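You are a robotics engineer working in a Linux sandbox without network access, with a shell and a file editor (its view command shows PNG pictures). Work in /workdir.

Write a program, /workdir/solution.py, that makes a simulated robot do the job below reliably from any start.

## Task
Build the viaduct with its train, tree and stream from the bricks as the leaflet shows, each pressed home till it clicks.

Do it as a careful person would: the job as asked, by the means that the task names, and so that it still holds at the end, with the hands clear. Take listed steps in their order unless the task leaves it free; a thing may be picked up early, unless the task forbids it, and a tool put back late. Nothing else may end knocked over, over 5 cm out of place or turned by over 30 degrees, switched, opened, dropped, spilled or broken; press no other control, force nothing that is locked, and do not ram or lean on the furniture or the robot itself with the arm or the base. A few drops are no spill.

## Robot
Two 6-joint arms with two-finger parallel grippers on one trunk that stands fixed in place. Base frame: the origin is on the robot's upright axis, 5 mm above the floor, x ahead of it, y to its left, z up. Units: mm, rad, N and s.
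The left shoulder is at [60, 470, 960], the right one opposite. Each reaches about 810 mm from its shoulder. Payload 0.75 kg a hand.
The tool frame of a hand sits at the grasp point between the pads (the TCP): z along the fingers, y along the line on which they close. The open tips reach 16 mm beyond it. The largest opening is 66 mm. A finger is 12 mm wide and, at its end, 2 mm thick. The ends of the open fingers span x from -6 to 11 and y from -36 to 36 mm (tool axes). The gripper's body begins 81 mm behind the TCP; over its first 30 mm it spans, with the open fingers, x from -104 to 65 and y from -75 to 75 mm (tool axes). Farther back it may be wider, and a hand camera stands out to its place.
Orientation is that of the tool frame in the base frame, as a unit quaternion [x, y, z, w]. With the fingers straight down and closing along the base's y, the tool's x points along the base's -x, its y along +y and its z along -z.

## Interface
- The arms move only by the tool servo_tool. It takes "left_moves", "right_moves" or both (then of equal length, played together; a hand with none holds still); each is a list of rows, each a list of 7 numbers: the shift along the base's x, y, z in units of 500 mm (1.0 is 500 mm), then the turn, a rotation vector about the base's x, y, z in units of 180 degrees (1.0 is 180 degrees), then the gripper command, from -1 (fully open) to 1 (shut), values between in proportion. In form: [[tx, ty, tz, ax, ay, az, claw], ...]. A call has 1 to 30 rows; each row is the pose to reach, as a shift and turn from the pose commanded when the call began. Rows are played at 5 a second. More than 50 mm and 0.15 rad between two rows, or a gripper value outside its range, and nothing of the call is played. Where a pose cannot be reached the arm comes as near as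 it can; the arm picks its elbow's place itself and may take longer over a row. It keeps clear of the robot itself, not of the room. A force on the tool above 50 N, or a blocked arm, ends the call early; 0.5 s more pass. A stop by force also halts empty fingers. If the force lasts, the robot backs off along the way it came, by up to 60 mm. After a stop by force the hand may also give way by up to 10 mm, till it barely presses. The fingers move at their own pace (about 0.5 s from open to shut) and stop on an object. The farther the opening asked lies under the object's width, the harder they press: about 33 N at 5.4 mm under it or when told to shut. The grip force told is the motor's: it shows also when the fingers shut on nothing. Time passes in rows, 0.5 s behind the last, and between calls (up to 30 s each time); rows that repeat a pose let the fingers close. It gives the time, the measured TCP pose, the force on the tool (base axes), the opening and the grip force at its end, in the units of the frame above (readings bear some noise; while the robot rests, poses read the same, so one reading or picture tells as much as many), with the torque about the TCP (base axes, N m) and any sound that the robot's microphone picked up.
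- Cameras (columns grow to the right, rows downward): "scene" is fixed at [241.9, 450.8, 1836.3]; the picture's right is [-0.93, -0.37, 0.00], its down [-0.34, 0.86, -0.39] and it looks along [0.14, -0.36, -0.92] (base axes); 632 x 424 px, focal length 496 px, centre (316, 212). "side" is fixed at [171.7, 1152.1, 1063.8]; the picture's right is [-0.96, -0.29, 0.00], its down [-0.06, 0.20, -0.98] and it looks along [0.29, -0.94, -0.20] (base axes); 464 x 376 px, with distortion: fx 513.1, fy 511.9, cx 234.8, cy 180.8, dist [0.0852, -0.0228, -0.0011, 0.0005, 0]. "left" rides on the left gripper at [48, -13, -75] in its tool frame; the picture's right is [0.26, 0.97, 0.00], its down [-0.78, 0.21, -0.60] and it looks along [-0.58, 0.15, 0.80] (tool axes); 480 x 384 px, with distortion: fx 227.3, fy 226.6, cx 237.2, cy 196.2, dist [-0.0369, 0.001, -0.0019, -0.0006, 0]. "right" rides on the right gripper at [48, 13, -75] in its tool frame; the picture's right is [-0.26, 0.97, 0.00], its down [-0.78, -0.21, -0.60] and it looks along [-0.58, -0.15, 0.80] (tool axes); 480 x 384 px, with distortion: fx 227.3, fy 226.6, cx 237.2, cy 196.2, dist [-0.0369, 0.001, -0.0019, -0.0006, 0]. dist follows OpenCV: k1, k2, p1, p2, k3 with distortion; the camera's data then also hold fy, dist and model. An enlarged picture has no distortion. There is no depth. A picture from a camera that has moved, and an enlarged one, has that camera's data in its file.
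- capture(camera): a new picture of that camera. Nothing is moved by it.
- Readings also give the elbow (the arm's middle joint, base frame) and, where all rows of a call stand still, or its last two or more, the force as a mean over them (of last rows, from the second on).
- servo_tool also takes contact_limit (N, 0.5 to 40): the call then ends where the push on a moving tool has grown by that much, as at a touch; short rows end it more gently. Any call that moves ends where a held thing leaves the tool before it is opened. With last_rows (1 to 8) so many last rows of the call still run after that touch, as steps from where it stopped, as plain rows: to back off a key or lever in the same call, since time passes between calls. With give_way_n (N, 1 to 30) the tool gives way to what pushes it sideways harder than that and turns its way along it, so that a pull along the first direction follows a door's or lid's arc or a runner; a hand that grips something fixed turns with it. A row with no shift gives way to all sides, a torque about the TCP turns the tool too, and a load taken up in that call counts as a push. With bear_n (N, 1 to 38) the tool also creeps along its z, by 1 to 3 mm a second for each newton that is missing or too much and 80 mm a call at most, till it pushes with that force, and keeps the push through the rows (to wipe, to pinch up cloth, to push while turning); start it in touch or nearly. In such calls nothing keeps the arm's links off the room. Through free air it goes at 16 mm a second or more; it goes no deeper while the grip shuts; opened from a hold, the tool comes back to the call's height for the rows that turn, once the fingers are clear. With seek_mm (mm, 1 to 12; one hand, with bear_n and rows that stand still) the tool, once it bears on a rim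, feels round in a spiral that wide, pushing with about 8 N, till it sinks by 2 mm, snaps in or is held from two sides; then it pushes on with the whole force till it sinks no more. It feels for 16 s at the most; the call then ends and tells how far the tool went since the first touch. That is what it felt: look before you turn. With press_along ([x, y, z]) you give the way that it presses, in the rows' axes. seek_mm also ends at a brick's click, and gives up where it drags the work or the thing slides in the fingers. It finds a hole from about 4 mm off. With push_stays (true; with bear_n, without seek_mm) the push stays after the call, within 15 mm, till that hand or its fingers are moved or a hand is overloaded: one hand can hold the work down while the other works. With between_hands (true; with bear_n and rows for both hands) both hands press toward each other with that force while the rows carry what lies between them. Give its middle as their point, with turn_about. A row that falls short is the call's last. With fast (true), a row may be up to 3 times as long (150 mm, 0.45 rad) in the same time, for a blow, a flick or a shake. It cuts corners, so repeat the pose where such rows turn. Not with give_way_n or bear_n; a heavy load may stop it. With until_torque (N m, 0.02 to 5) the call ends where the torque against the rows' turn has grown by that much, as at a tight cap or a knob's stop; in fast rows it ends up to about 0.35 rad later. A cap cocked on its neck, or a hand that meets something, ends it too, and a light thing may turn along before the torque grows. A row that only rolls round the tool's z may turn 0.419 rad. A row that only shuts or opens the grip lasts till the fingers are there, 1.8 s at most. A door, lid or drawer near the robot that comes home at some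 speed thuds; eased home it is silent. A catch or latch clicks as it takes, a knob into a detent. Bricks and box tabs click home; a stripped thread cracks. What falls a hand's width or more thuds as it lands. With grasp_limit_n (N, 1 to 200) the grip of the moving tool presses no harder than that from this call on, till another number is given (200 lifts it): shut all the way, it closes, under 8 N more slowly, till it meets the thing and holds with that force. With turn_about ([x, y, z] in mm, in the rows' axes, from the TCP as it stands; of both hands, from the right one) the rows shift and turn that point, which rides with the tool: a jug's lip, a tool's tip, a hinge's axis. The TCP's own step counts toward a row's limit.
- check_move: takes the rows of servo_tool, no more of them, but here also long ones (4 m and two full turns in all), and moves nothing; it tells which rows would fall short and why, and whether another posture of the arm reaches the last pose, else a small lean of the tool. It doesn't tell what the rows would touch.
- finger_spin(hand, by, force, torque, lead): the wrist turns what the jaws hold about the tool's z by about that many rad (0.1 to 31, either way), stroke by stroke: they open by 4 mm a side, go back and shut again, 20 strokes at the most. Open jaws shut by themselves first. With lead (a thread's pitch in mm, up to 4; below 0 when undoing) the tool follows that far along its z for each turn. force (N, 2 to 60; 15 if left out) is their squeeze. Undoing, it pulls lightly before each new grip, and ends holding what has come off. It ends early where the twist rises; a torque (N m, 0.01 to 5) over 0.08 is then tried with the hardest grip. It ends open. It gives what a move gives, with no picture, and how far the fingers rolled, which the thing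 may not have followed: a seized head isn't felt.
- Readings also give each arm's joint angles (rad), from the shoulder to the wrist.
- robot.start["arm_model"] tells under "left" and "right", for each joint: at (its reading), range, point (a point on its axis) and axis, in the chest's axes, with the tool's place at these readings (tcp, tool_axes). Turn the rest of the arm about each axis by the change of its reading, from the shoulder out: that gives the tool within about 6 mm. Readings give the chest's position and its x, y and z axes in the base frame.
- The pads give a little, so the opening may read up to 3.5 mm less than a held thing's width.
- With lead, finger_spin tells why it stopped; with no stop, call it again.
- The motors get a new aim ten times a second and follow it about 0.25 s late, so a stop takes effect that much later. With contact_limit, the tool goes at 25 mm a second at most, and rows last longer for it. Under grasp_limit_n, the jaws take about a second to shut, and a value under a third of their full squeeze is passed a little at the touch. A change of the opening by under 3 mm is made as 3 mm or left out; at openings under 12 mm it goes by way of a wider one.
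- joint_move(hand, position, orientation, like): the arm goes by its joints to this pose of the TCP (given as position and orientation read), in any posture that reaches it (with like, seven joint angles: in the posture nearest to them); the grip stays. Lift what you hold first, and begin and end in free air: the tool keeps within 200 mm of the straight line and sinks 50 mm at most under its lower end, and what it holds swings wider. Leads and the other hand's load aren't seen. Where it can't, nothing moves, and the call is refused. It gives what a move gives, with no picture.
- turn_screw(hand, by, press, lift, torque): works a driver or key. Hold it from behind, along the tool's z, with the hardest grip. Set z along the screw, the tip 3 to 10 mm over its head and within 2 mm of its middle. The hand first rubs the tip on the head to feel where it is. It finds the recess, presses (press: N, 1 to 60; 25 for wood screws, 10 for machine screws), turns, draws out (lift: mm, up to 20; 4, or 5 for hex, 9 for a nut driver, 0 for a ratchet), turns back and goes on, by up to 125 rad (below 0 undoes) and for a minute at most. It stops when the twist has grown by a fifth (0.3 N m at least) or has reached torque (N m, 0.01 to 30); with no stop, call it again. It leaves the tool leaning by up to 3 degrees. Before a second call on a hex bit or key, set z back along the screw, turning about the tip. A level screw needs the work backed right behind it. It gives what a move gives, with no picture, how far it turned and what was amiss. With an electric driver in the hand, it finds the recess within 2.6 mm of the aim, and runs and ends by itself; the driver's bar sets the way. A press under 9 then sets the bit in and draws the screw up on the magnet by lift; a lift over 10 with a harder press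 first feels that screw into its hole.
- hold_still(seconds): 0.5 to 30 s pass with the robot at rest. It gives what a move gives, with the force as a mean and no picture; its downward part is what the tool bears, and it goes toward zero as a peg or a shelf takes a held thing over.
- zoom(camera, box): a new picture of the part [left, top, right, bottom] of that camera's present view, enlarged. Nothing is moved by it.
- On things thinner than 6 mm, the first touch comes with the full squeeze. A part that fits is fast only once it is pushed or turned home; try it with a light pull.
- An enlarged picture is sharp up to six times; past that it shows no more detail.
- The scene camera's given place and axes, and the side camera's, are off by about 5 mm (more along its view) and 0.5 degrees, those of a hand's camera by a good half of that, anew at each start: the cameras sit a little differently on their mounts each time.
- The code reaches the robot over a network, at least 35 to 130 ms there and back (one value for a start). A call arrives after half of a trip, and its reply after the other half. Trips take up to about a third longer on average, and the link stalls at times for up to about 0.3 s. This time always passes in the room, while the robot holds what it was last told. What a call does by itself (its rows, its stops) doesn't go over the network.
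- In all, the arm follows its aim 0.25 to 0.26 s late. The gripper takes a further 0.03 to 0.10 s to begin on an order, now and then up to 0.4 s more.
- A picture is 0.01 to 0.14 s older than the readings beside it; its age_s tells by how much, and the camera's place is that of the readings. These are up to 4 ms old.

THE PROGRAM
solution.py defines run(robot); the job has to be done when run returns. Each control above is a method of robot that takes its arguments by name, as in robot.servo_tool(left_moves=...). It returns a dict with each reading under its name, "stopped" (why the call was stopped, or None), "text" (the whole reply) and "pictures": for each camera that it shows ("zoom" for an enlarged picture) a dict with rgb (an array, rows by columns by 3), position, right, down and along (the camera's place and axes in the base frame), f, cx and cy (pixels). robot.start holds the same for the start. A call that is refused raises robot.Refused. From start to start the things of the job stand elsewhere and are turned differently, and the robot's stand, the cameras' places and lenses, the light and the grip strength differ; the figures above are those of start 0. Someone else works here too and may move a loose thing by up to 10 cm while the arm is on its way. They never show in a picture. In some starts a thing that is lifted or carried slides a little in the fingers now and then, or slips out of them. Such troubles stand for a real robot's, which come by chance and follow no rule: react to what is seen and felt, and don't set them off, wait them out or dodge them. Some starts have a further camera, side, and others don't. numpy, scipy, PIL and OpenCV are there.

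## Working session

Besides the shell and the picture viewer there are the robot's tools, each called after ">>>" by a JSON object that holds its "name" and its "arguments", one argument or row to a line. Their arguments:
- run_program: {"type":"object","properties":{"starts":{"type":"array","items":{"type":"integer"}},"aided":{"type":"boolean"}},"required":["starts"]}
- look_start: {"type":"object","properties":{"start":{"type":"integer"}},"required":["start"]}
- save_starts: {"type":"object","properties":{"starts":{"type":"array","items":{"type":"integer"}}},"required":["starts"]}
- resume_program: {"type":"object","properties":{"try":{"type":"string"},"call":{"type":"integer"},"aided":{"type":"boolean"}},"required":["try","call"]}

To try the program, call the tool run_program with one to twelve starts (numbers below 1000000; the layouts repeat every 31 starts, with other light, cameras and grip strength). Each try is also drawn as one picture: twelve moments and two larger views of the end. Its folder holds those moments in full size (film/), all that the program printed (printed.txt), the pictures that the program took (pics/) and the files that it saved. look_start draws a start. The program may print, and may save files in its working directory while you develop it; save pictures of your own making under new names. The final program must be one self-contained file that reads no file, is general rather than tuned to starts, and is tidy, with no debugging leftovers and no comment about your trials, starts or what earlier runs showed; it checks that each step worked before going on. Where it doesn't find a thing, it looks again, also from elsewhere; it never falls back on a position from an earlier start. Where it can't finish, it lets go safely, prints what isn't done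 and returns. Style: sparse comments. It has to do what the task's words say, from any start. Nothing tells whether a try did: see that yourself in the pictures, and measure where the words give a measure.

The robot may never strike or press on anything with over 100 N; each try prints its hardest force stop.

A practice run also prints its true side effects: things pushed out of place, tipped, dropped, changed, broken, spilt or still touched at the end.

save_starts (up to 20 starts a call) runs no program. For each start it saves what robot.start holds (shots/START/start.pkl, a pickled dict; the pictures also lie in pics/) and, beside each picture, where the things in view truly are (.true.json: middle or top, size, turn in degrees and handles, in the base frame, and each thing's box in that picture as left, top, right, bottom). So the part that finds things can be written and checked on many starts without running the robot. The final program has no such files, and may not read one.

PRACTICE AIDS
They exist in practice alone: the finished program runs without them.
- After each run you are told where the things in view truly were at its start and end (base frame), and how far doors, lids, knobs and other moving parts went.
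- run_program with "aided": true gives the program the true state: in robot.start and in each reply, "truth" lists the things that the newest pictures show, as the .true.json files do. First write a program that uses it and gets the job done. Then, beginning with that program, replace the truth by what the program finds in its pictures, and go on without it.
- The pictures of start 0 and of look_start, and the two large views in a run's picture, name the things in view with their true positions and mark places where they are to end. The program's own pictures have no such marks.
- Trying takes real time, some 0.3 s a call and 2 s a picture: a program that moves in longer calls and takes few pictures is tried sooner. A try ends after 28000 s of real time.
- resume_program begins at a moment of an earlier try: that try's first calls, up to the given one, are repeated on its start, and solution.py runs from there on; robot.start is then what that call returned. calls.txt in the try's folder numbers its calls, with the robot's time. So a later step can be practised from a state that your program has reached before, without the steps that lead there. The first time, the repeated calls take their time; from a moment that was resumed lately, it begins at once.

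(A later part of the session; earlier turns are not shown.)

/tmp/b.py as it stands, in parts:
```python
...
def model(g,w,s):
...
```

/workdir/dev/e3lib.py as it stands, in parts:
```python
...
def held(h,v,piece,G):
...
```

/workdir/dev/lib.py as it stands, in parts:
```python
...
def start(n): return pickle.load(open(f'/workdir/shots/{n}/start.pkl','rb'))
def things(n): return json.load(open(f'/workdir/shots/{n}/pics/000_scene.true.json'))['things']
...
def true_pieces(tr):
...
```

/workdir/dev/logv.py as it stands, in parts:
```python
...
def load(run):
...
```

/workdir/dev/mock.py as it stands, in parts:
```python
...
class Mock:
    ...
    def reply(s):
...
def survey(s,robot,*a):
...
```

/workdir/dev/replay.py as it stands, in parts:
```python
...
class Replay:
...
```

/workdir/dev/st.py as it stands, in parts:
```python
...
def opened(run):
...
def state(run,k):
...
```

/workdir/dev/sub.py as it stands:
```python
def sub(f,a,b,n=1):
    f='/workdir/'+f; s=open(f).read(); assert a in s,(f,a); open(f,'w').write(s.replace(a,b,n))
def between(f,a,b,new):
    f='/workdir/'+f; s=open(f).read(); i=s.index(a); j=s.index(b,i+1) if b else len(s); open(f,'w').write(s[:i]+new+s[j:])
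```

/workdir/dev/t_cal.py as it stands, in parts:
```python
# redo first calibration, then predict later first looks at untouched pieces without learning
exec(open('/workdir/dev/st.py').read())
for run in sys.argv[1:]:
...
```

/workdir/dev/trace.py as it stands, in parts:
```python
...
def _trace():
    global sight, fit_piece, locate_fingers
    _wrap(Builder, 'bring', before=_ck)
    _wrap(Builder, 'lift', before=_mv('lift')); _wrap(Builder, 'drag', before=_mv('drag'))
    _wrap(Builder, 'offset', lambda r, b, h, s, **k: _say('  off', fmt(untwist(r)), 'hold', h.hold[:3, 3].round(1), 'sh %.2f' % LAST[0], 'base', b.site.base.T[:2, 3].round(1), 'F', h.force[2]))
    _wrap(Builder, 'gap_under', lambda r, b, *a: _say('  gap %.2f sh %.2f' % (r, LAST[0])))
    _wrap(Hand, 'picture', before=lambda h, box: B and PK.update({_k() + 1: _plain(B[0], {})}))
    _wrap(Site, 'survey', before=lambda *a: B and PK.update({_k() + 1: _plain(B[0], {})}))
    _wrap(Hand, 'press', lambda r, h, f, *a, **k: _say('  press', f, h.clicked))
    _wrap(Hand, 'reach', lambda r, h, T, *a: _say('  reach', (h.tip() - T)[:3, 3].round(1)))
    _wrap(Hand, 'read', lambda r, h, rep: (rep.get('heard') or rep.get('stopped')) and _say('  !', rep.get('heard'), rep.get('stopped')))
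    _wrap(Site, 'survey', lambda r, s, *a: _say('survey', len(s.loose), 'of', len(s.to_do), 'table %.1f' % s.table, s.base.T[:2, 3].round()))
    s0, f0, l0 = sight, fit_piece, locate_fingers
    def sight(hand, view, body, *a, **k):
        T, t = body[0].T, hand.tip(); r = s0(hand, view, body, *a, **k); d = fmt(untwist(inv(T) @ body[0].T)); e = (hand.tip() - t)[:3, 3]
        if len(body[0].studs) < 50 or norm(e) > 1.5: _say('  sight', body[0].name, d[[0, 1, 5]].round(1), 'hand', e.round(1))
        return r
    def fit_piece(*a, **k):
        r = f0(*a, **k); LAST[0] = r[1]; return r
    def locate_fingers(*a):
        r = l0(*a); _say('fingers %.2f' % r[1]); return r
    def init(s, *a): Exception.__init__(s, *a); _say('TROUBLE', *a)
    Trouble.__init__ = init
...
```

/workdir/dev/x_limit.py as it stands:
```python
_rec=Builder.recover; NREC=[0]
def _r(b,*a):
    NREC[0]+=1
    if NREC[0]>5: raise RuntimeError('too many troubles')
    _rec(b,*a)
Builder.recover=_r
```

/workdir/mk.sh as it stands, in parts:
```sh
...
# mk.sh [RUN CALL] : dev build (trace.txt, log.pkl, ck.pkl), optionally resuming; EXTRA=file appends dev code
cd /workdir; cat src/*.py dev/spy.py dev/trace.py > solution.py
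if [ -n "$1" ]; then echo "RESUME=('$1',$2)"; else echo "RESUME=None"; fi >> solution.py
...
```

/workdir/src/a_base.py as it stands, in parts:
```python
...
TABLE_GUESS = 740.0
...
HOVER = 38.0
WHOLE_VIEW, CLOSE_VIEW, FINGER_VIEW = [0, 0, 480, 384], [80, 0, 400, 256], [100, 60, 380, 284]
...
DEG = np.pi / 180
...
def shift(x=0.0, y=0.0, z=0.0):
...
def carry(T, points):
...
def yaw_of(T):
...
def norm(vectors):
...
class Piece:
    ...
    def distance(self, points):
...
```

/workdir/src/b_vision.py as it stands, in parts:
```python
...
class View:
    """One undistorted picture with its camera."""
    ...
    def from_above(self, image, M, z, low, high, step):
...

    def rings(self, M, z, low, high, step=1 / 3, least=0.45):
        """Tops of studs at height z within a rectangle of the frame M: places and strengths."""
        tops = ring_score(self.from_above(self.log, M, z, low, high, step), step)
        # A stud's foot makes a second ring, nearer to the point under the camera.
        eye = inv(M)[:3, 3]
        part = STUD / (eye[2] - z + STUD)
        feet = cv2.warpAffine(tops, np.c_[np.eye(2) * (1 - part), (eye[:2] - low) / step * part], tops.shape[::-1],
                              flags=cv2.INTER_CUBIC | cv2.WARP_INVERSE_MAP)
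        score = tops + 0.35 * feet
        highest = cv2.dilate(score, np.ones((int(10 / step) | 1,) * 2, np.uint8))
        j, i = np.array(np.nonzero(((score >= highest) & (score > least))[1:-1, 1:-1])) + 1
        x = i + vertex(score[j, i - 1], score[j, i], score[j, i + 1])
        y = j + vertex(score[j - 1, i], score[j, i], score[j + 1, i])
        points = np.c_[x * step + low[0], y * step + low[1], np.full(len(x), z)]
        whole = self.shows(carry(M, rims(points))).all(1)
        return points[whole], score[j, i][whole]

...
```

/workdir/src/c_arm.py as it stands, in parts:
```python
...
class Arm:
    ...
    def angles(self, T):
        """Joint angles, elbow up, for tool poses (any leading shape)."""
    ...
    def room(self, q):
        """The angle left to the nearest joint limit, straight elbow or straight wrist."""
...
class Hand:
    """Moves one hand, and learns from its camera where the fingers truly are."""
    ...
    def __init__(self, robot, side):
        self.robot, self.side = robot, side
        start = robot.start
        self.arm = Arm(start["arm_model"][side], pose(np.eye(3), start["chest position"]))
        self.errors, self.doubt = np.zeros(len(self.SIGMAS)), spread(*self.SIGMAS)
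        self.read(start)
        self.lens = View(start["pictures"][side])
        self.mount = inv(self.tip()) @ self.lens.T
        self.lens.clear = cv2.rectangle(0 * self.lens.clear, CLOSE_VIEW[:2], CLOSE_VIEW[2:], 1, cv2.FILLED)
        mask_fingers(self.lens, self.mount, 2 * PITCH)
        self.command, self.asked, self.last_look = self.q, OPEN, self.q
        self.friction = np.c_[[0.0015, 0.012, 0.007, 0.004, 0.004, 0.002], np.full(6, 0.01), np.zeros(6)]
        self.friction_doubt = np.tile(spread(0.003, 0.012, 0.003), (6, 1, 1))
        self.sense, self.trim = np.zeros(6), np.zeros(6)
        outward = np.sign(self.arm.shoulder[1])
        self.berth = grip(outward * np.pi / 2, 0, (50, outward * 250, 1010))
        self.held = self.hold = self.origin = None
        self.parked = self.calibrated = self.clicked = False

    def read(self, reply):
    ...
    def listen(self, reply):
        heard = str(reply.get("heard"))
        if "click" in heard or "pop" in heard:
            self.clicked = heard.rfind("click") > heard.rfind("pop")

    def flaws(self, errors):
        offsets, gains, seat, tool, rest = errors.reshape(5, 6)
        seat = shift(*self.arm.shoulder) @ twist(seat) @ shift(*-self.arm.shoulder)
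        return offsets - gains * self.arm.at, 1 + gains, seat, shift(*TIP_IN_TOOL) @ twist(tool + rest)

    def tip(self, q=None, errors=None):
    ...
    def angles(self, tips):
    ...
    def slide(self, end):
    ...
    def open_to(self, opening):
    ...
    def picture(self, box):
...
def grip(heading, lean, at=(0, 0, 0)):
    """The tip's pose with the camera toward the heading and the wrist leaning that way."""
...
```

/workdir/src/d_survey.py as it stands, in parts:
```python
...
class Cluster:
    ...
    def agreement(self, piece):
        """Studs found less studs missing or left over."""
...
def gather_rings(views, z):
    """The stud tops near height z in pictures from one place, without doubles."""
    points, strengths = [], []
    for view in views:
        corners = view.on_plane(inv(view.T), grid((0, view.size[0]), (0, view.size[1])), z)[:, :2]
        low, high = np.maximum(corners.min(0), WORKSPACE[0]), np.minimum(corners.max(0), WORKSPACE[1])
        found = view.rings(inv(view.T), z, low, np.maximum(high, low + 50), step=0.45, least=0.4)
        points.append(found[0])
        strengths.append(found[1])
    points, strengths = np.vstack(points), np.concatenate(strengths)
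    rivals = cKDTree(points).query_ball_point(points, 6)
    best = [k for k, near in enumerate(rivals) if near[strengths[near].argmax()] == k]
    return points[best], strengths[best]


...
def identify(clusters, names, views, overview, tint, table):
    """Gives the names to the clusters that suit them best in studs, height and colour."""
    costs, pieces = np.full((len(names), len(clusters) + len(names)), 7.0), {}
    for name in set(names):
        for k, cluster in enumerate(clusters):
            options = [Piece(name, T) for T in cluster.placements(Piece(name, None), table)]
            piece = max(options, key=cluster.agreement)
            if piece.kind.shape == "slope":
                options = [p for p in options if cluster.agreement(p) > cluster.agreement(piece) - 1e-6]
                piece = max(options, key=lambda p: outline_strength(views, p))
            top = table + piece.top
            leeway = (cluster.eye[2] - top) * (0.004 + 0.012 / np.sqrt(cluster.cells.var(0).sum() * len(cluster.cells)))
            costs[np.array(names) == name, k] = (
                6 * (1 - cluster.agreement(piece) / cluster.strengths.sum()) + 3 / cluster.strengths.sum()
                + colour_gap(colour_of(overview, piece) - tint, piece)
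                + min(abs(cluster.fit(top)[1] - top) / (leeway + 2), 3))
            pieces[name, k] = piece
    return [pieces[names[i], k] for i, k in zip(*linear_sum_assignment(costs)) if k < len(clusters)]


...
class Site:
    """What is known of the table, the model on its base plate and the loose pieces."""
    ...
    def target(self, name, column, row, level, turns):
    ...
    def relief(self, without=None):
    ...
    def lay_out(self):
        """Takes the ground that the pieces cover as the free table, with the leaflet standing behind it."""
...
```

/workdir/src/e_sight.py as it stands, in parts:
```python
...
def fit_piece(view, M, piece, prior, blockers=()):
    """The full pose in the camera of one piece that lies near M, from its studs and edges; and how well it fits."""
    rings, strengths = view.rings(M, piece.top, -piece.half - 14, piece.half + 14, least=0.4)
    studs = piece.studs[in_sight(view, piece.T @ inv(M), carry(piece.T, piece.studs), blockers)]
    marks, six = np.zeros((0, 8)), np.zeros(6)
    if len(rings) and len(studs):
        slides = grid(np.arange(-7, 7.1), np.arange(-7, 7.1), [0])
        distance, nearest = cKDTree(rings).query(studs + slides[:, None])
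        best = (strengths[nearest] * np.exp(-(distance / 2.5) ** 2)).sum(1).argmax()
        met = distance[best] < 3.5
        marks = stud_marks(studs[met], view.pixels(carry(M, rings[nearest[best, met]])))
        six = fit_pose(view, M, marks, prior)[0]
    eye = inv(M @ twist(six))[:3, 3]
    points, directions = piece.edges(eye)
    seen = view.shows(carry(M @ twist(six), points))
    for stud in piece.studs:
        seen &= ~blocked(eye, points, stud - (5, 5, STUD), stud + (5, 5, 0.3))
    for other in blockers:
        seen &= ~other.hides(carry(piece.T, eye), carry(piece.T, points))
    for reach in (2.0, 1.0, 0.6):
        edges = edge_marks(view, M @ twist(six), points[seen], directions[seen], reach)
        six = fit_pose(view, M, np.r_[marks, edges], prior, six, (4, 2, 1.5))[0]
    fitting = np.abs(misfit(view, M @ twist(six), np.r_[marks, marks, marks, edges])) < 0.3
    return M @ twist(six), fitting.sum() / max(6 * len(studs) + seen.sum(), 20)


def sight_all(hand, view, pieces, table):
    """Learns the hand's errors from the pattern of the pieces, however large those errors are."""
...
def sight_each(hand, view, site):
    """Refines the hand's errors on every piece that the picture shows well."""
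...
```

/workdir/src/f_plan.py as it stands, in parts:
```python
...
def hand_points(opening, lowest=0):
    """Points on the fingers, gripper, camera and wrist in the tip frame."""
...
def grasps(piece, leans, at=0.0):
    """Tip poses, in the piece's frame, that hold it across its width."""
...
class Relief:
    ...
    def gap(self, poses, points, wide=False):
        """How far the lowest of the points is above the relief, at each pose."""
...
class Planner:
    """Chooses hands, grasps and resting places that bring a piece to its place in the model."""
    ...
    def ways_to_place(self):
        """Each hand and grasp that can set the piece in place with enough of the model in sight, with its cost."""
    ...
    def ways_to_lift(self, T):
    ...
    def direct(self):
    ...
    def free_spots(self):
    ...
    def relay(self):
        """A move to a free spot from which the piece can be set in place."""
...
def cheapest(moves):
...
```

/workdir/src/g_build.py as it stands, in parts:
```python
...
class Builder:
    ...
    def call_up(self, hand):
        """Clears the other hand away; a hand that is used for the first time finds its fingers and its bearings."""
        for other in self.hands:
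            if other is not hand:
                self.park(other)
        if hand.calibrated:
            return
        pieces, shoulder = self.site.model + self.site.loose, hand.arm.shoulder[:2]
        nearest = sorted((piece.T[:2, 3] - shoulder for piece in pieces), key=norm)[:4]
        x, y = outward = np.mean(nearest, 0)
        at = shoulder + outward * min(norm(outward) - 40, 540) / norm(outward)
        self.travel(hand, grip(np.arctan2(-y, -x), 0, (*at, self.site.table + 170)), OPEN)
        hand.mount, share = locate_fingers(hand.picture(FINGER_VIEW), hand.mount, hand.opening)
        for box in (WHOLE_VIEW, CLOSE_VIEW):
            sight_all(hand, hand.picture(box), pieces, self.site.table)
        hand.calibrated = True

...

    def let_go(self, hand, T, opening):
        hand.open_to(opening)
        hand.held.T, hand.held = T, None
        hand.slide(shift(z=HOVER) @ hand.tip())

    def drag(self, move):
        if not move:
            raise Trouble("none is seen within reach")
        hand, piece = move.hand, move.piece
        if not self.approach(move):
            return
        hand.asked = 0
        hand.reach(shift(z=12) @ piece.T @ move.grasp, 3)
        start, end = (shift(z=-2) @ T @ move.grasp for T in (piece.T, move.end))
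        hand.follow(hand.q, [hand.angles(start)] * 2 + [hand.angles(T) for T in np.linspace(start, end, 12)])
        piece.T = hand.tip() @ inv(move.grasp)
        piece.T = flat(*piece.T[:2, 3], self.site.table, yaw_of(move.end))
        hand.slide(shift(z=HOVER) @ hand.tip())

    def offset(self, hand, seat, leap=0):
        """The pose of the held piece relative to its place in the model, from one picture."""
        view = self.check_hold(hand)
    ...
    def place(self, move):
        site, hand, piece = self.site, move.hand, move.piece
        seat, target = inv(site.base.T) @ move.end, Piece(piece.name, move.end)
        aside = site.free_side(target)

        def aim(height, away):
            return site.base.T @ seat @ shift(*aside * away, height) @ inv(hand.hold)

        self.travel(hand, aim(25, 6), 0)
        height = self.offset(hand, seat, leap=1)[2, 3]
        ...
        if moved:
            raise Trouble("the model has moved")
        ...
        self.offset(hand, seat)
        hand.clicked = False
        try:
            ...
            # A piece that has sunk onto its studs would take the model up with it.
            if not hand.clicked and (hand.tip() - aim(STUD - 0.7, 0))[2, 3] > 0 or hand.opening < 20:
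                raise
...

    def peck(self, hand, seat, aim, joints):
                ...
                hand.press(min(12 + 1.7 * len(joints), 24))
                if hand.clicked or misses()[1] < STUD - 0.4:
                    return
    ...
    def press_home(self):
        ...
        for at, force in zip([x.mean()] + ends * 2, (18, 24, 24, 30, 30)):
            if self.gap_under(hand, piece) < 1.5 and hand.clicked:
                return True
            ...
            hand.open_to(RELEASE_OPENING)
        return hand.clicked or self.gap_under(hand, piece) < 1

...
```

```bash
cd /workdir && python3 - <<'E'
exec(open('/workdir/dev/sub.py').read())
sub('src/g_build.py','''        for box in (WHOLE_VIEW, CLOSE_VIEW):
            sight_all(hand, hand.picture(box), pieces, self.site.table)
''','''        view = hand.picture(WHOLE_VIEW)
        sight_all(hand, view, pieces, self.site.table)
        sight_each(hand, view, self.site)
        sight_each(hand, hand.picture(CLOSE_VIEW), self.site)
''')
between('src/c_arm.py','        heard = str(reply.get("heard"))','    def flaws','''        heard = str(reply.get("heard"))
        self.clicks += heard.count("click") - heard.count("pop")

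''')
sub('src/c_arm.py','self.parked = self.calibrated = self.clicked = False','self.parked = self.calibrated = False')
sub('src/c_arm.py','self.robot, self.side = robot, side','self.robot, self.side, self.clicks = robot, side, 0')
sub('src/g_build.py','hand.clicked = False','hand.clicks = 0')
sub('src/g_build.py','if not hand.clicked and','if hand.clicks < 1 and')
sub('src/g_build.py','if hand.clicked or misses','if hand.clicks > 0 or misses')
sub('src/g_build.py','< 1.5 and hand.clicked:','< 3 and hand.clicks > 0:')
sub('src/g_build.py','return hand.clicked or','return hand.clicks > 0 or')
sub('dev/trace.py','h.clicked','h.clicks')
between('src/g_build.py','    def let_go','    def drag','''    def let_go(self, hand, T, opening):
        hand.held.T, hand.held, place = T, None, hand.tip()
        if self.site.base.distance(place[:3, 3]) < 4:
            self.withdraw_from_studs(hand, place, opening)
        else:
            hand.open_to(opening)
        hand.slide(shift(z=HOVER) @ place)

    def withdraw_from_studs(self, hand, place, opening):
        """Opens just a crack until the fingers are above the studs beside them, or they would wedge."""
        for crack in (2.2, 3.1, 2.2, 3.1):
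            hand.open_to(hand.opening + crack)
            hand.slide(shift(z=9) @ place)
            hand.open_to(opening)
            if hand.opening > opening - 2:
                return
            hand.slide(place)
            hand.open_to(0)
        hand.open_to(hand.opening + 3.1)

''')
E
cat > dev/x_patch.py <<'E'
_rich0=_rich
def _rich(o,memo,robot):
    x=_rich0(o,memo,robot)
    if isinstance(x,Hand) and not hasattr(x,'clicks'): x.clicks=0
    return x
E
cat dev/x_limit.py dev/x_patch.py > /tmp/x.py; EXTRA=/tmp/x.py ./mk.sh 018_start4 669
```

```text
built
```

>>> {"name": "resume_program", "arguments": {
  "try": "018_start4",
  "call": 669
}}

```text
start 4: the program ran to its end; ended at 970 s after 105 calls; force stops 0; side effects: none; picture: runs/019_start4/film.png
truly, at the start (base frame, mm): green base plate middle [395.0, 102.0, 744.0], turned -92.0 degrees; beige two-by-two brick middle [606.0, 359.0, 750.0], turned -17.0 degrees; beige two-by-two brick middle [523.0, -186.0, 750.0], turned -3.0 degrees; beige two-by-two brick middle [383.0, -260.0, 750.0], turned 89.0 degrees; grey two-by-two brick middle [531.0, 187.0, 750.0], turned -125.0 degrees; grey two-by-two brick middle [446.0, -241.0, 750.0], turned -66.0 degrees; grey two-by-two brick middle [562.0, -6.0, 750.0], turned -108.0 degrees; beige two-by-six arch brick middle [284.0, -235.0, 750.0], turned 156.0 degrees; beige two-by-six arch brick middle [307.0, -122.0, 750.0], turned -101.0 degrees; dark grey two-by-four building plate middle [515.0, 325.0, 744.0], turned 82.0 degrees; dark grey two-by-four building plate middle [453.0, 335.0, 744.0], turned -103.0 degrees; dark grey two-by-four building plate middle [590.0, 246.0, 744.0], turned -168.0 degrees; black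 two-by-four brick middle [567.0, -99.0, 750.0], turned 146.0 degrees; yellow two-by-three brick middle [392.0, 378.0, 750.0], turned -163.0 degrees; red two-by-two brick middle [520.0, -246.0, 750.0], turned 92.0 degrees; red two-by-two sloped brick middle [653.0, 305.0, 750.0], turned -129.0 degrees
truly, at the end (base frame, mm): green base plate middle [392.0, 118.0, 744.0], turned -93.0 degrees; beige two-by-two brick middle [412.0, 213.0, 756.0], turned -93.0 degrees; beige two-by-two brick middle [404.0, 21.0, 756.0], turned -2.0 degrees; beige two-by-two brick middle [408.0, 117.0, 756.0], turned 177.0 degrees; grey two-by-two brick middle [412.0, 213.0, 776.0], turned 87.0 degrees; grey two-by-two brick middle [408.0, 117.0, 776.0], turned 88.0 degrees; grey two-by-two brick middle [404.0, 21.0, 776.0], turned 178.0 degrees; beige two-by-six arch brick middle [406.0, 69.0, 795.0], turned 87.0 degrees; beige two-by-six arch brick middle [410.0, 165.0, 795.0], turned -93.0 degrees; dark grey two-by-four building plate middle [408.0, 117.0, 808.0], turned -92.0 degrees; dark grey two-by-four building plate middle [411.0, 181.0, 808.0], turned 87.0 degrees; dark grey two-by-four building plate middle [405.0, 53.0, 808.0], turned 87.0 degrees; black two-by-four brick middle [407.0, 101.0, 820.0], turned -92.0 degrees; yellow two-by-three brick middle [410.0, 173.0, 820.0], turned 87.0 degrees; red two-by-two brick middle [408.0, 117.0, 840.0], turned -93.0 degrees; red two-by-two sloped brick middle [407.0, 85.0, 840.0], turned -93.0 degrees
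```

```bash
cd /workdir && python3 dev/tr.py 019_start4; cat dev/calls.py; k=$(grep -m1 'press 22' runs/019_start4/trace.txt | sed 's/#\([0-9]*\).*/\1/'); python3 dev/calls.py 019_start4 $((k-669)) $((k-663)); ls runs/019_start4/film; cat dev/logv.py; python3 dev/st.py 500 019_start4 $((k+2)) 740 770
```

```text
--- 019_start4
#669 0s lift l blue plate c5.0 ln20 o12 !click P22 g0.40
#704 61s lift l brown round c3.3 ln20 o13 !click P18 g0.29
#739 123s lift r lime round c11.7 ln34 S(-6 4 0 -0 -0 -1)
#742 133s lift r lime round c12.8 ln34
#752 156s lift l lime round c2.4 ln-12 o4 !click P18 g0.36 END real=207
import sys; sys.path.insert(0,'/workdir/dev')
from logv import *
L=load(sys.argv[1]); K0=int(sys.argv[4]) if len(sys.argv)>4 else 0
for k in range(int(sys.argv[2]),int(sys.argv[3])+1):
    e=L[k-K0]; r=e[2]
    if e[0]=='servo_tool':
        s='left' if 'left_moves' in e[1] else 'right'
        print(k,s,len(e[1][s+'_moves']),r[s+'_position'],'F',r[s+'_contact_force'],'w',r[s+'_gripper_width'],r[s+'_finger_force'],r.get('heard') or '',(r['stopped'] or '')[:60],'%.1fs'%e[3])
30 left 6 [367.0, 159.0, 764.9] F [1.5, -2.4, -4.3] w 30.7 32.9 click  6.4s
31 left 1 [367.5, 158.8, 765.0] F [1.8, -2.9, -3.5] w 31.8 0.1   3.3s
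32 left 3 [367.0, 158.0, 775.1] F [1.3, -0.7, -4.0] w 31.8 0.0   2.1s
33 left 1 [367.9, 157.9, 775.7] F [2.0, -2.1, -3.4] w 39.6 0.0   1.0s
34 left 3 [368.5, 156.5, 804.7] F [-0.2, -0.1, -3.7] w 39.6 0.0   1.2s
36 left 19 [385.9, 267.8, 800.5] F [0.8, -0.4, 2.0] w 45.9 0.1   4.3s
00_0s.png
01_41s.png
02_79s.png
03_103s.png
04_154s.png
05_222s.png
06_311s.png
07_435s.png
08_605s.png
09_713s.png
10_837s.png
11_970s.png
import pickle, sys, cv2, numpy as np
def load(run):
    return pickle.load(open(f'/workdir/runs/{run}/log.pkl','rb'))
def pic(e,key=None):
    p=e[2]['pictures']; key=key or list(p)[0]; p=dict(p[key]); p['rgb']=cv2.imdecode(p['rgb'],1)[...,::-1].copy(); return p
def montage(ims,cols,w,out,labels=None):
    T=[]
    for k,i in enumerate(ims):
        t=cv2.resize(i,(w,int(w*0.8)),interpolation=cv2.INTER_AREA).copy()
        if labels: cv2.putText(t,str(labels[k]),(4,16),0,0.55,(255,255,0),2)
        T.append(t)
    while len(T)%cols: T.append(T[0]*0)
    cv2.imwrite(out,np.vstack([np.hstack(T[k:k+cols]) for k in range(0,len(T),cols)])[...,::-1])
if __name__=='__main__':
    L=load(sys.argv[1]); cols=int(sys.argv[2]); w=int(sys.argv[3]); ks=[int(a) for a in sys.argv[4:]]
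    montage([pic(L[k])['rgb'] for k in ks],cols,w,'/workdir/pics/m.png',ks)
```

View /workdir/pics/leaf2.png

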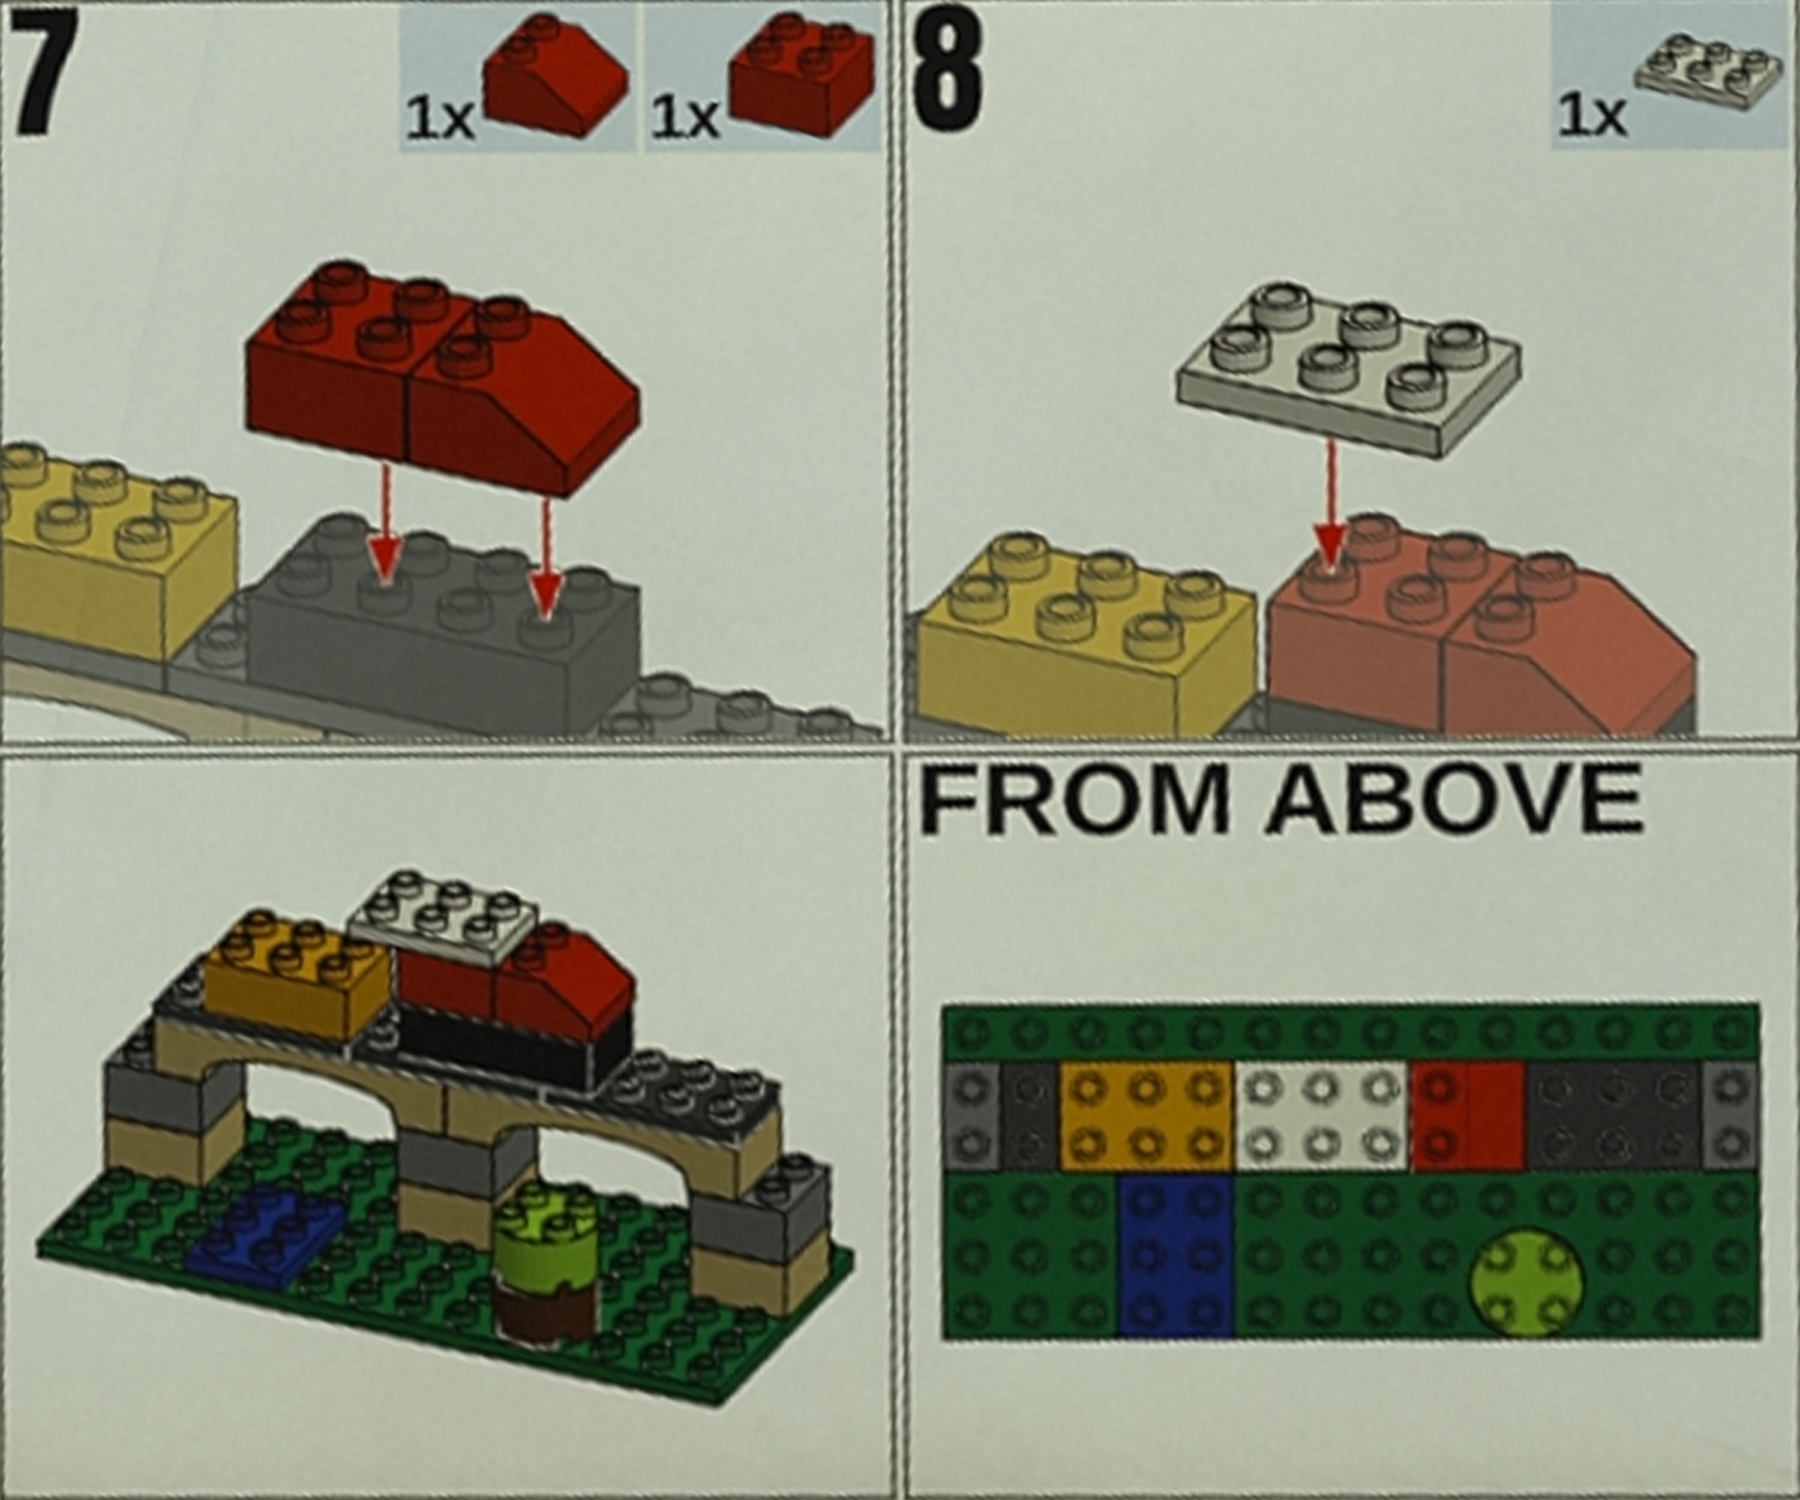

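```bash
cd /workdir && python3 - <<'E'
exec(open('/workdir/dev/sub.py').read())
sub('src/g_build.py','for crack in (2.2, 3.1, 2.2, 3.1):','for crack in (3.0, 2.4, 3.6):')
sub('src/g_build.py','hand.open_to(hand.opening + 3.1)','hand.open_to(hand.opening + 3)')
E
cat > dev/sv.py <<'E'
# sv.py RUN[:k] ... : redo survey offline, draw top view with rings and names -> pics/m.png
exec(open('/workdir/dev/st.py').read())
def redo(arg):
    run,*k=arg.split(':'); L=load(run); got={}
    global gather_rings
    g0=gather_rings
    def gather_rings(views,z): r=g0(views,z); got.update(views=views,z=z,rings=r); return r
    if k:
        b=state(run,max(a for a in opened(run)[2] if a<=int(k[0]) and L[a-opened(run)[1]][0]=='capture'))[0]; s,r=b.site,b.robot
    else:
        r=Replay(L); r.k=[i for i,e in enumerate(L) if e[0]=='capture'][0]-1; s=Site(TABLE_GUESS)
    try: s.survey(r)
    except Trouble as e: print(e)
    gather_rings=g0; return s,got
def top(s,got,low=(220,-380),high=(760,560),step=.7):
    low,high=np.array(low),np.array(high); z=got['z']; im=None
    for v in got['views']:
        a=v.from_above(v.rgb,inv(v.T),z,low,high,step); m=v.from_above(np.pad(v.clear[1:-1,1:-1],1),inv(v.T),z,low,high,step)>.99
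        im=a*0 if im is None else im; im[m]=a[m]
    im=np.ascontiguousarray(im.transpose(1,0,2)[::-1,::-1]); px=lambda p:tuple(int(a) for a in ((high-p[:2])/step)[::-1]); eye=v.T[:3,3]
    for p,w in zip(*got['rings']): cv2.circle(im,px(p),3 if w>.6 else 2,(255,0,255) if w>.6 else (0,255,255),-1)
    for p in s.loose+s.model[:1]:
        if p.T is None: continue
        c=carry(p.T,np.array([[-1,-1,1],[1,-1,1],[1,1,1],[-1,1,1]])*np.r_[p.half,p.height]); c=eye+(c-eye)*(z-eye[2])/(c[:,2:]-eye[2])
        cv2.polylines(im,[np.array([px(a) for a in c])],True,(255,255,0)); cv2.putText(im,p.name[:7],px(c.mean(0)+(28,20,0)),0,.55,(255,255,255),2)
    return im
if sys.argv[0].endswith('sv.py'):
    cv2.imwrite('/workdir/pics/m.png',np.vstack([top(*redo(a)) for a in sys.argv[1:]])[...,::-1])
E
python3 dev/sv.py 013_start9; python3 dev/t_plan.py 2 30
```

```text
2 0 [403. 223.] -93 l0.6 l1.2 NONE l0.5 l0.6 l4.0 l0.8 Rr7.8 l0.5 l0.9 l4.7 l1.7 DRAGr4.8 Rl11.4 l2.5 (l0.6) (l8.2) (l2.6) (l2.0) t 3/1.5
2 1 [403. 223.] 87 l0.7 l1.2 NONE l0.7 l0.6 l3.7 l0.8 Rr7.6 l0.6 l0.9 l4.0 l1.8 DRAGl4.7 Rl11.3 l2.4 (l0.5) (l3.9) (l3.1) (l2.0) t 3/1.4
30 0 [365. 285.] -74 l0.9 l1.2 l1.9 l0.7 l0.4 l4.1 l2.8 DRAGl4.6 l0.5 l2.6 l5.3 NONE l1.9 l6.8 l2.2 (l0.5) (l5.0) (l2.5) (l2.0) t 3/1.8
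30 1 [365. 285.] 106 l0.6 l1.3 l2.0 l0.6 l0.4 l4.0 l2.8 DRAGl4.6 l0.5 l2.6 DRAGl6.9 NONE l1.9 l6.8 l2.1 (l0.4) (l3.5) (l2.5) (l1.8) t 3/1.9
```

View /workdir/pics/m.png

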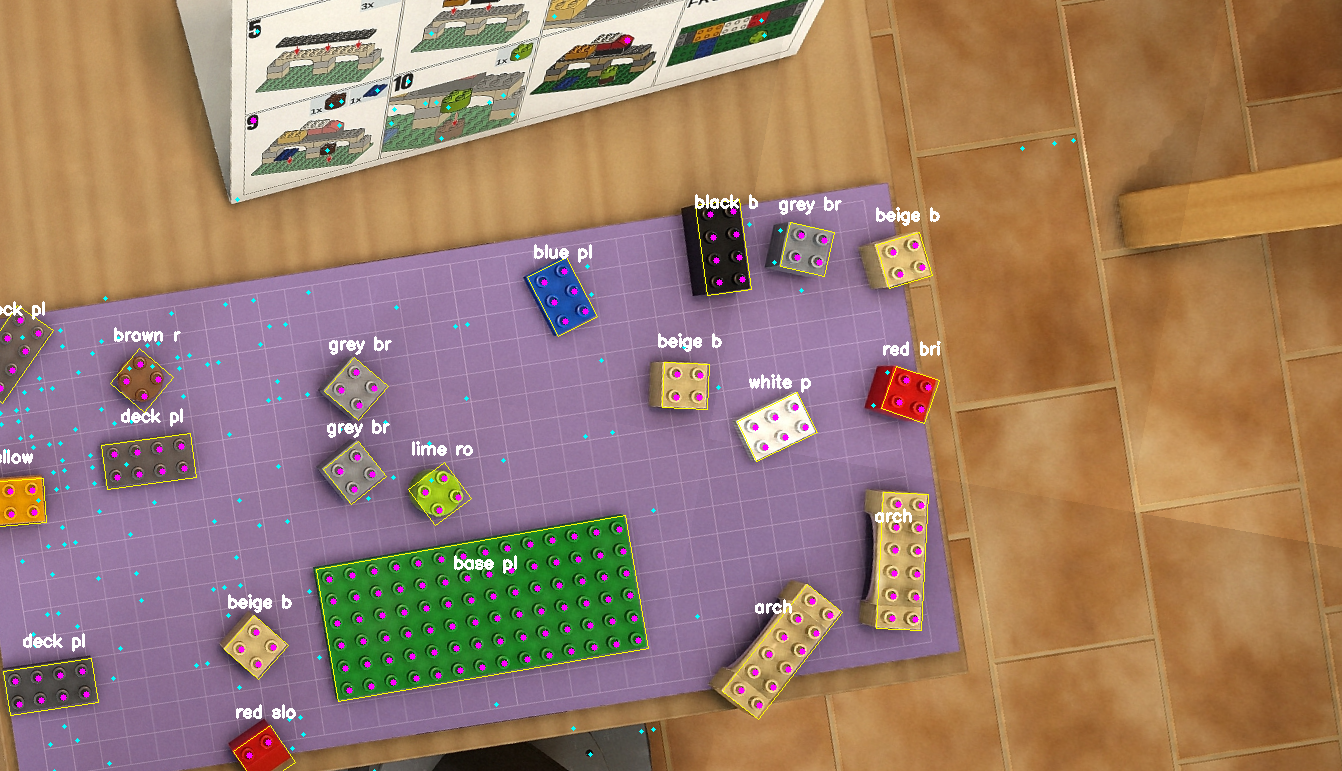

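```bash
cd /workdir && cat > /tmp/t.py <<'E'
exec(open('/workdir/dev/sv.py').read())
for run in sys.argv[1:]:
    s,g=redo(run); P,W=g['rings']; eye=g['views'][0].T[:3,3]; z=g['z']; true=np.zeros(len(P),bool); lo=[]
    for p in s.loose+s.model:
        S=carry(p.T,p.studs); S=eye+(S-eye)*(z-eye[2])/(S[:,2:]-eye[2]); d,i=cKDTree(P).query(S); true[i[d<3]]=True; lo.append((round(float(np.where(d<3,W[i],0).min()),2),p.name[:5]))
    on=P[:,:2]@s.back[:2]<s.back[2] if s.lay_out() is None else 0
    print(run,len(s.loose),'true med %.2f'%np.median(W[true]),sorted(lo)[:4],'false',np.sort(W[~true&on])[::-1][[0,2,5]] if (~true&on).sum()>5 else '',(~true&on).sum())
E
ls runs | tr '\n' ' '; python3 /tmp/t.py 013_start9 013_start13 013_start15 013_start26 017_start0 018_start3 018_start4 $(ls runs | grep 015_)
```

```text
003_start3 004_start3 005_start0 005_start1 005_start2 005_start3 006_start3 007_start3 008_start3 009_start3 010_start3 011_start3 012_start3 013_start13 013_start15 013_start26 013_start9 014_start0 014_start3 015_start0 015_start3 016_start0 017_start0 017_start3 018_start3 018_start4 019_start4 013_start9 19 true med 1.18 [(0.92, 'white'), (0.94, 'black'), (0.98, 'brown'), (1.01, 'beige')] false [0.59 0.51 0.46] 147
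013_start13 19 true med 1.17 [(0.94, 'white'), (1.0, 'grey '), (1.01, 'grey '), (1.02, 'brown')] false [0.74 0.59 0.55] 270
013_start15 19 true med 1.14 [(0.9, 'black'), (0.95, 'base '), (0.99, 'grey '), (1.0, 'white')] false [0.54 0.53 0.5 ] 193
013_start26 19 true med 1.09 [(0.87, 'white'), (0.93, 'black'), (0.96, 'base '), (1.0, 'beige')] false [0.59 0.54 0.53] 151
017_start0 19 true med 1.08 [(0.94, 'white'), (0.96, 'grey '), (0.97, 'grey '), (1.0, 'deck ')] false [0.65 0.56 0.55] 204
018_start3 19 true med 1.15 [(0.91, 'white'), (0.94, 'beige'), (0.95, 'grey '), (0.97, 'grey ')] false [0.64 0.61 0.57] 195
018_start4 19 true med 1.10 [(0.82, 'white'), (0.91, 'arch'), (0.97, 'deck '), (0.98, 'brown')] false [0.83 0.66 0.57] 173
015_start0 19 true med 1.08 [(0.94, 'white'), (0.96, 'grey '), (0.97, 'grey '), (1.0, 'deck ')] false [0.65 0.57 0.54] 211
015_start3 19 true med 1.15 [(0.91, 'white'), (0.95, 'beige'), (0.95, 'grey '), (0.97, 'grey ')] false [0.64 0.61 0.58] 191
```

```bash
cd /workdir && python3 - <<'E'
exec(open('/workdir/dev/sub.py').read())
sub('src/d_survey.py','step=0.45, least=0.4)','step=0.45, least=0.64)')
sub('src/b_vision.py','least=0.45','least=0.55')
sub('src/e_sight.py','piece.half + 14, least=0.4)','piece.half + 14)')
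sub('src/d_survey.py','''            if piece.kind.shape == "slope":
                options = [p for p in options if cluster.agreement(p) > cluster.agreement(piece) - 1e-6]
''','''            if cluster.agreement(piece) > 0:
                options = [p for p in options if cluster.agreement(p) > cluster.agreement(piece) - 1e-6]
''')
E
cat > /tmp/t.py <<'E'
exec(open('/workdir/dev/lib.py').read())
class R: pass
out=[]
for n in range(31):
    r=R(); r.start=start(n); T=true_pieces(things(n)); H=[Hand(r,s) for s in ('left','right')]
    s=Site(T[0].T[2,3]); s.base.T=T[0].T; s.loose=T[1:]; s.lay_out()
    for p in s.loose:
        d=min(norm(p.T[:2,3]-h.arm.shoulder[:2]) for h in H)
        if d>690:
            h=min(H,key=lambda h:norm(p.T[:2,3]-h.arm.shoulder[:2])); x,y=(h.arm.shoulder-p.T[:3,3])[:2]
            t=np.array([grip(np.arctan2(y,x),l*DEG,carry(p.T,p.studs.mean(0))) for l in (30,40,50,60,70)]); rel=s.relief(p)
            out.append((round(d),n,p.name,p.T[:3,3].round(),h.arm.room(h.angles(t)),rel.gap(t,hand_points(0)).round(),h.angles(t)[3,[2,4]]))
for o in sorted(out,key=lambda o:-o[0])[:14]: print(*o)
print(len(out),H[0].arm.links,H[0].arm.zero,H[0].arm.limits.T)
E
python3 /tmp/t.py
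```

```text
735 17 arch [625.   0. 748.] [-0.02 -0.04  0.08 -0.16 -0.09] [ 20.  14.  -4. -23. -40.] [1.02 0.04]
714 26 grey brick [598.   0. 751.] [-0.02  0.11 -0.01 -0.09 -0.09] [ 20.  20.  13.  -7. -27.] [1.18 0.11]
713 2 red brick [608.  13. 745.] [-0.03  0.11 -0.02 -0.09 -0.09] [ 20.  20.   8.   3. -15.] [1.18 0.13]
712 26 beige brick [646. -66. 751.] [-0.02  0.13 -0.02 -0.09 -0.09] [ 20.  20.  13.  -7. -27.] [1.2  0.12]
705 12 grey brick [620.  42. 734.] [-0.04  0.13 -0.07 -0.09 -0.09] [ 20.  20.  13.  -7. -27.] [1.22 0.17]
703 14 grey brick [592.  10. 741.] [-0.01  0.15 -0.07 -0.09 -0.09] [ 20.  20.   9. -10. -27.] [1.24 0.17]
700 9 grey brick [587.  -9. 737.] [ 0.02  0.16 -0.09 -0.09 -0.09] [ 20.  20.  -4.  -7. -27.] [1.26 0.19]
699 8 deck plate [696. 181. 748.] [ 0.02  0.16 -0.09 -0.09 -0.09] [  8.   7.   6. -10. -28.] [1.27 0.19]
691 25 black brick [584. -19. 746.] [ 0.08  0.21 -0.11 -0.09 -0.09] [ 20.  20.  17.   3. -15.] [1.32 0.2 ]
9 [305.83 300.05 199.72] [ 0.  -0.2  0.2  0.   0.  -0. ] [[-3.05 -1.82  0.03 -3.05 -1.83 -3.05]
 [ 3.05  1.22  3.11  3.05  2.2   3.05]]
```

```bash
cd /workdir && cat > /tmp/t.py <<'E'
exec(open('/workdir/dev/lib.py').read())
class R: pass
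for n,name in ((2,'beige brick'),(30,'yellow brick')):
    r=R(); r.start=start(n); T=true_pieces(things(n)); H=[Hand(r,s) for s in ('left','right')]
    s=Site(T[0].T[2,3]); s.base.T=T[0].T; s.loose=T[1:]; s.lay_out()
    for e in s.to_do:
        tg=s.target(*e); C=[p for p in s.loose if p.name==e[0]]; P=[Planner(s,H,p,tg) for p in C]
        m=cheapest(p.direct() for p in P) or cheapest(p.relay() for p in P) or cheapest(p.drag() for p in P)
        if not m:
            p=C[0]; print(n,p.name,p.T[:3,3],yaw_of(p.T)/DEG,'base',s.base.T[:2,3],'lifts',[(w.hand.side,round(w.cost,1)) for w in P[0].ways_to_lift(p.T)],'spots',len(P[0].free_spots()),'places',len(list(P[0].ways_to_place())))
            print([(o.name,(o.T-p.T)[:2,3].round()) for o in s.loose if norm((o.T-p.T)[:2,3])<90]); print(np.unique(P[0].free_spots()[:,:2,3],axis=0).astype(int).tolist()); break
        s.loose.remove(m.piece); s.model.append(tg)
E
python3 /tmp/t.py | cut -c1-900; python3 - <<'E'
import sys; sys.path.insert(0,'/workdir/dev')
exec(open('/workdir/dev/lib.py').read())
ims=[]
for n in (2,30):
    v=View(start(n)['pictures']['scene']); ims.append(v.from_above(v.rgb,inv(v.T),750,np.array([200,-380]),np.array([780,660]),1.3).transpose(1,0,2)[::-1,::-1])
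cv2.imwrite('/workdir/pics/m.png',np.hstack(ims)[...,::-1])
E
```

```text
2 beige brick [597. -97. 745.] -46.0 base [403. 223.] lifts [] spots 2188 places 96
[('beige brick', array([0., 0.])), ('arch', array([-83.,  19.]))]
[[360, 384], [360, 400], [360, 416], [360, 432], [376, 384], [376, 400], [376, 416], [376, 432], [392, -16], [392, 0], [392, 384], [392, 400], [392, 416], [392, 432], [408, -16], [408, 0], [408, 16], [408, 32], [408, 48], [408, 64], [408, 384], [408, 400], [408, 416], [408, 432], [424, -32], [424, -16], [424, 0], [424, 16], [424, 32], [424, 48], [424, 64], [424, 384], [424, 400], [424, 416], [424, 432], [440, -32], [440, -16], [440, 0], [440, 16], [440, 32], [440, 48], [440, 64], [440, 368], [440, 384], [440, 400], [440, 416], [440, 432], [456, -16], [456, 0], [456, 16], [456, 32], [456, 48], [456, 64], [456, 368], [456, 384], [456, 400], [456, 416], [456, 432], [472, -16], [472, 0], [472, 16], [472, 32], [472, 48], [472, 64], [472, 80], [472, 368], [472, 384], [472, 400], [472, 416], [472, 432], [472, 448], [488, -16], [488, 0], [488, 16], [488, 32], [488, 48], [488, 64], [488, 80], [48
30 yellow brick [249. 553. 740.] -72.0 base [365. 285.] lifts [] spots 3942 places 28
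[('yellow brick', array([0., 0.]))]
[[264, 512], [264, 528], [264, 544], [280, 416], [280, 432], [280, 448], [280, 464], [280, 480], [280, 496], [280, 512], [280, 528], [280, 544], [280, 560], [296, 432], [296, 448], [296, 464], [296, 480], [296, 496], [296, 512], [296, 528], [296, 544], [296, 560], [312, 432], [312, 448], [312, 464], [312, 480], [312, 496], [312, 512], [312, 528], [312, 544], [312, 560], [312, 576], [328, 432], [328, 448], [328, 464], [328, 480], [328, 496], [328, 512], [328, 528], [328, 544], [328, 560], [328, 576], [344, 80], [344, 96], [344, 112], [344, 128], [344, 448], [344, 464], [344, 480], [344, 496], [344, 512], [344, 528], [344, 544], [344, 560], [344, 576], [360, 16], [360, 32], [360, 48], [360, 64], [360, 80], [360, 96], [360, 112], [360, 128], [360, 448], [360, 464], [360, 480], [360, 496], [360, 512], [360, 528], [360, 544], [360, 560], [360, 576], [376, -16], [376, 0], [376, 16], [376, 32],
```

View /workdir/pics/m.png

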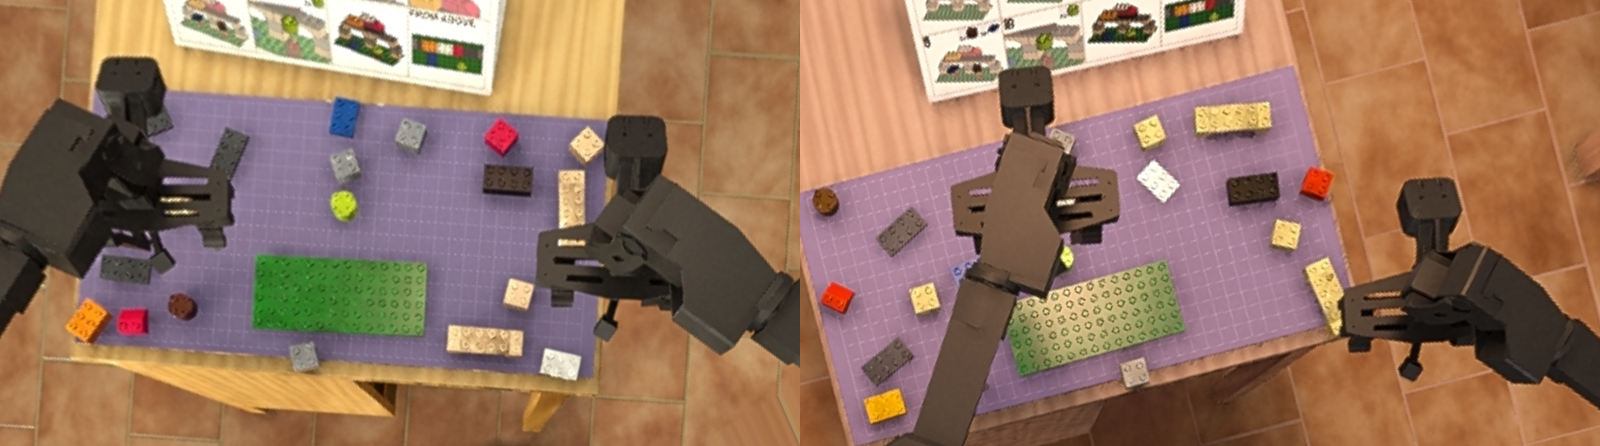

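```bash
cd /workdir && cat > /tmp/t.py <<'E'
exec(open('/workdir/dev/lib.py').read())
class R: pass
n=2; r=R(); r.start=start(n); T=true_pieces(things(n)); H=[Hand(r,s) for s in ('left','right')]
s=Site(T[0].T[2,3]); s.base.T=T[0].T; s.loose=T[1:]; s.lay_out(); p=[p for p in s.loose if p.T[0,3]==597][0]; h=H[1]
o=p.T@grasps(p,(12,24,34,42)); print(h.arm.shoulder,s.back)
print(np.c_[h.angles(o),h.arm.room(h.angles(o)),s.relief(p).gap(o,hand_points(46))][12:])
print([ (n,start(n)['chest position'][2]) for n in range(0,31,4)])
E
python3 /tmp/t.py
```

```text
[  60.1 -470.   960. ] [  1.    -0.05 653.56]
[[  0.6    1.23   0.47   0.04   1.24  -0.18  -0.01 -65.85]
 [  0.58   1.04   0.89   0.1    0.8   -0.24   0.16  -1.83]
 [  0.57   0.95   1.15   0.24   0.47  -0.38   0.26  -4.13]
 [  0.56   0.91   1.3    0.58   0.25  -0.72   0.05  -6.24]]
[(0, 960.0), (4, 960.0), (8, 959.9), (12, 959.9), (16, 960.0), (20, 960.1), (24, 960.0), (28, 960.1)]
```

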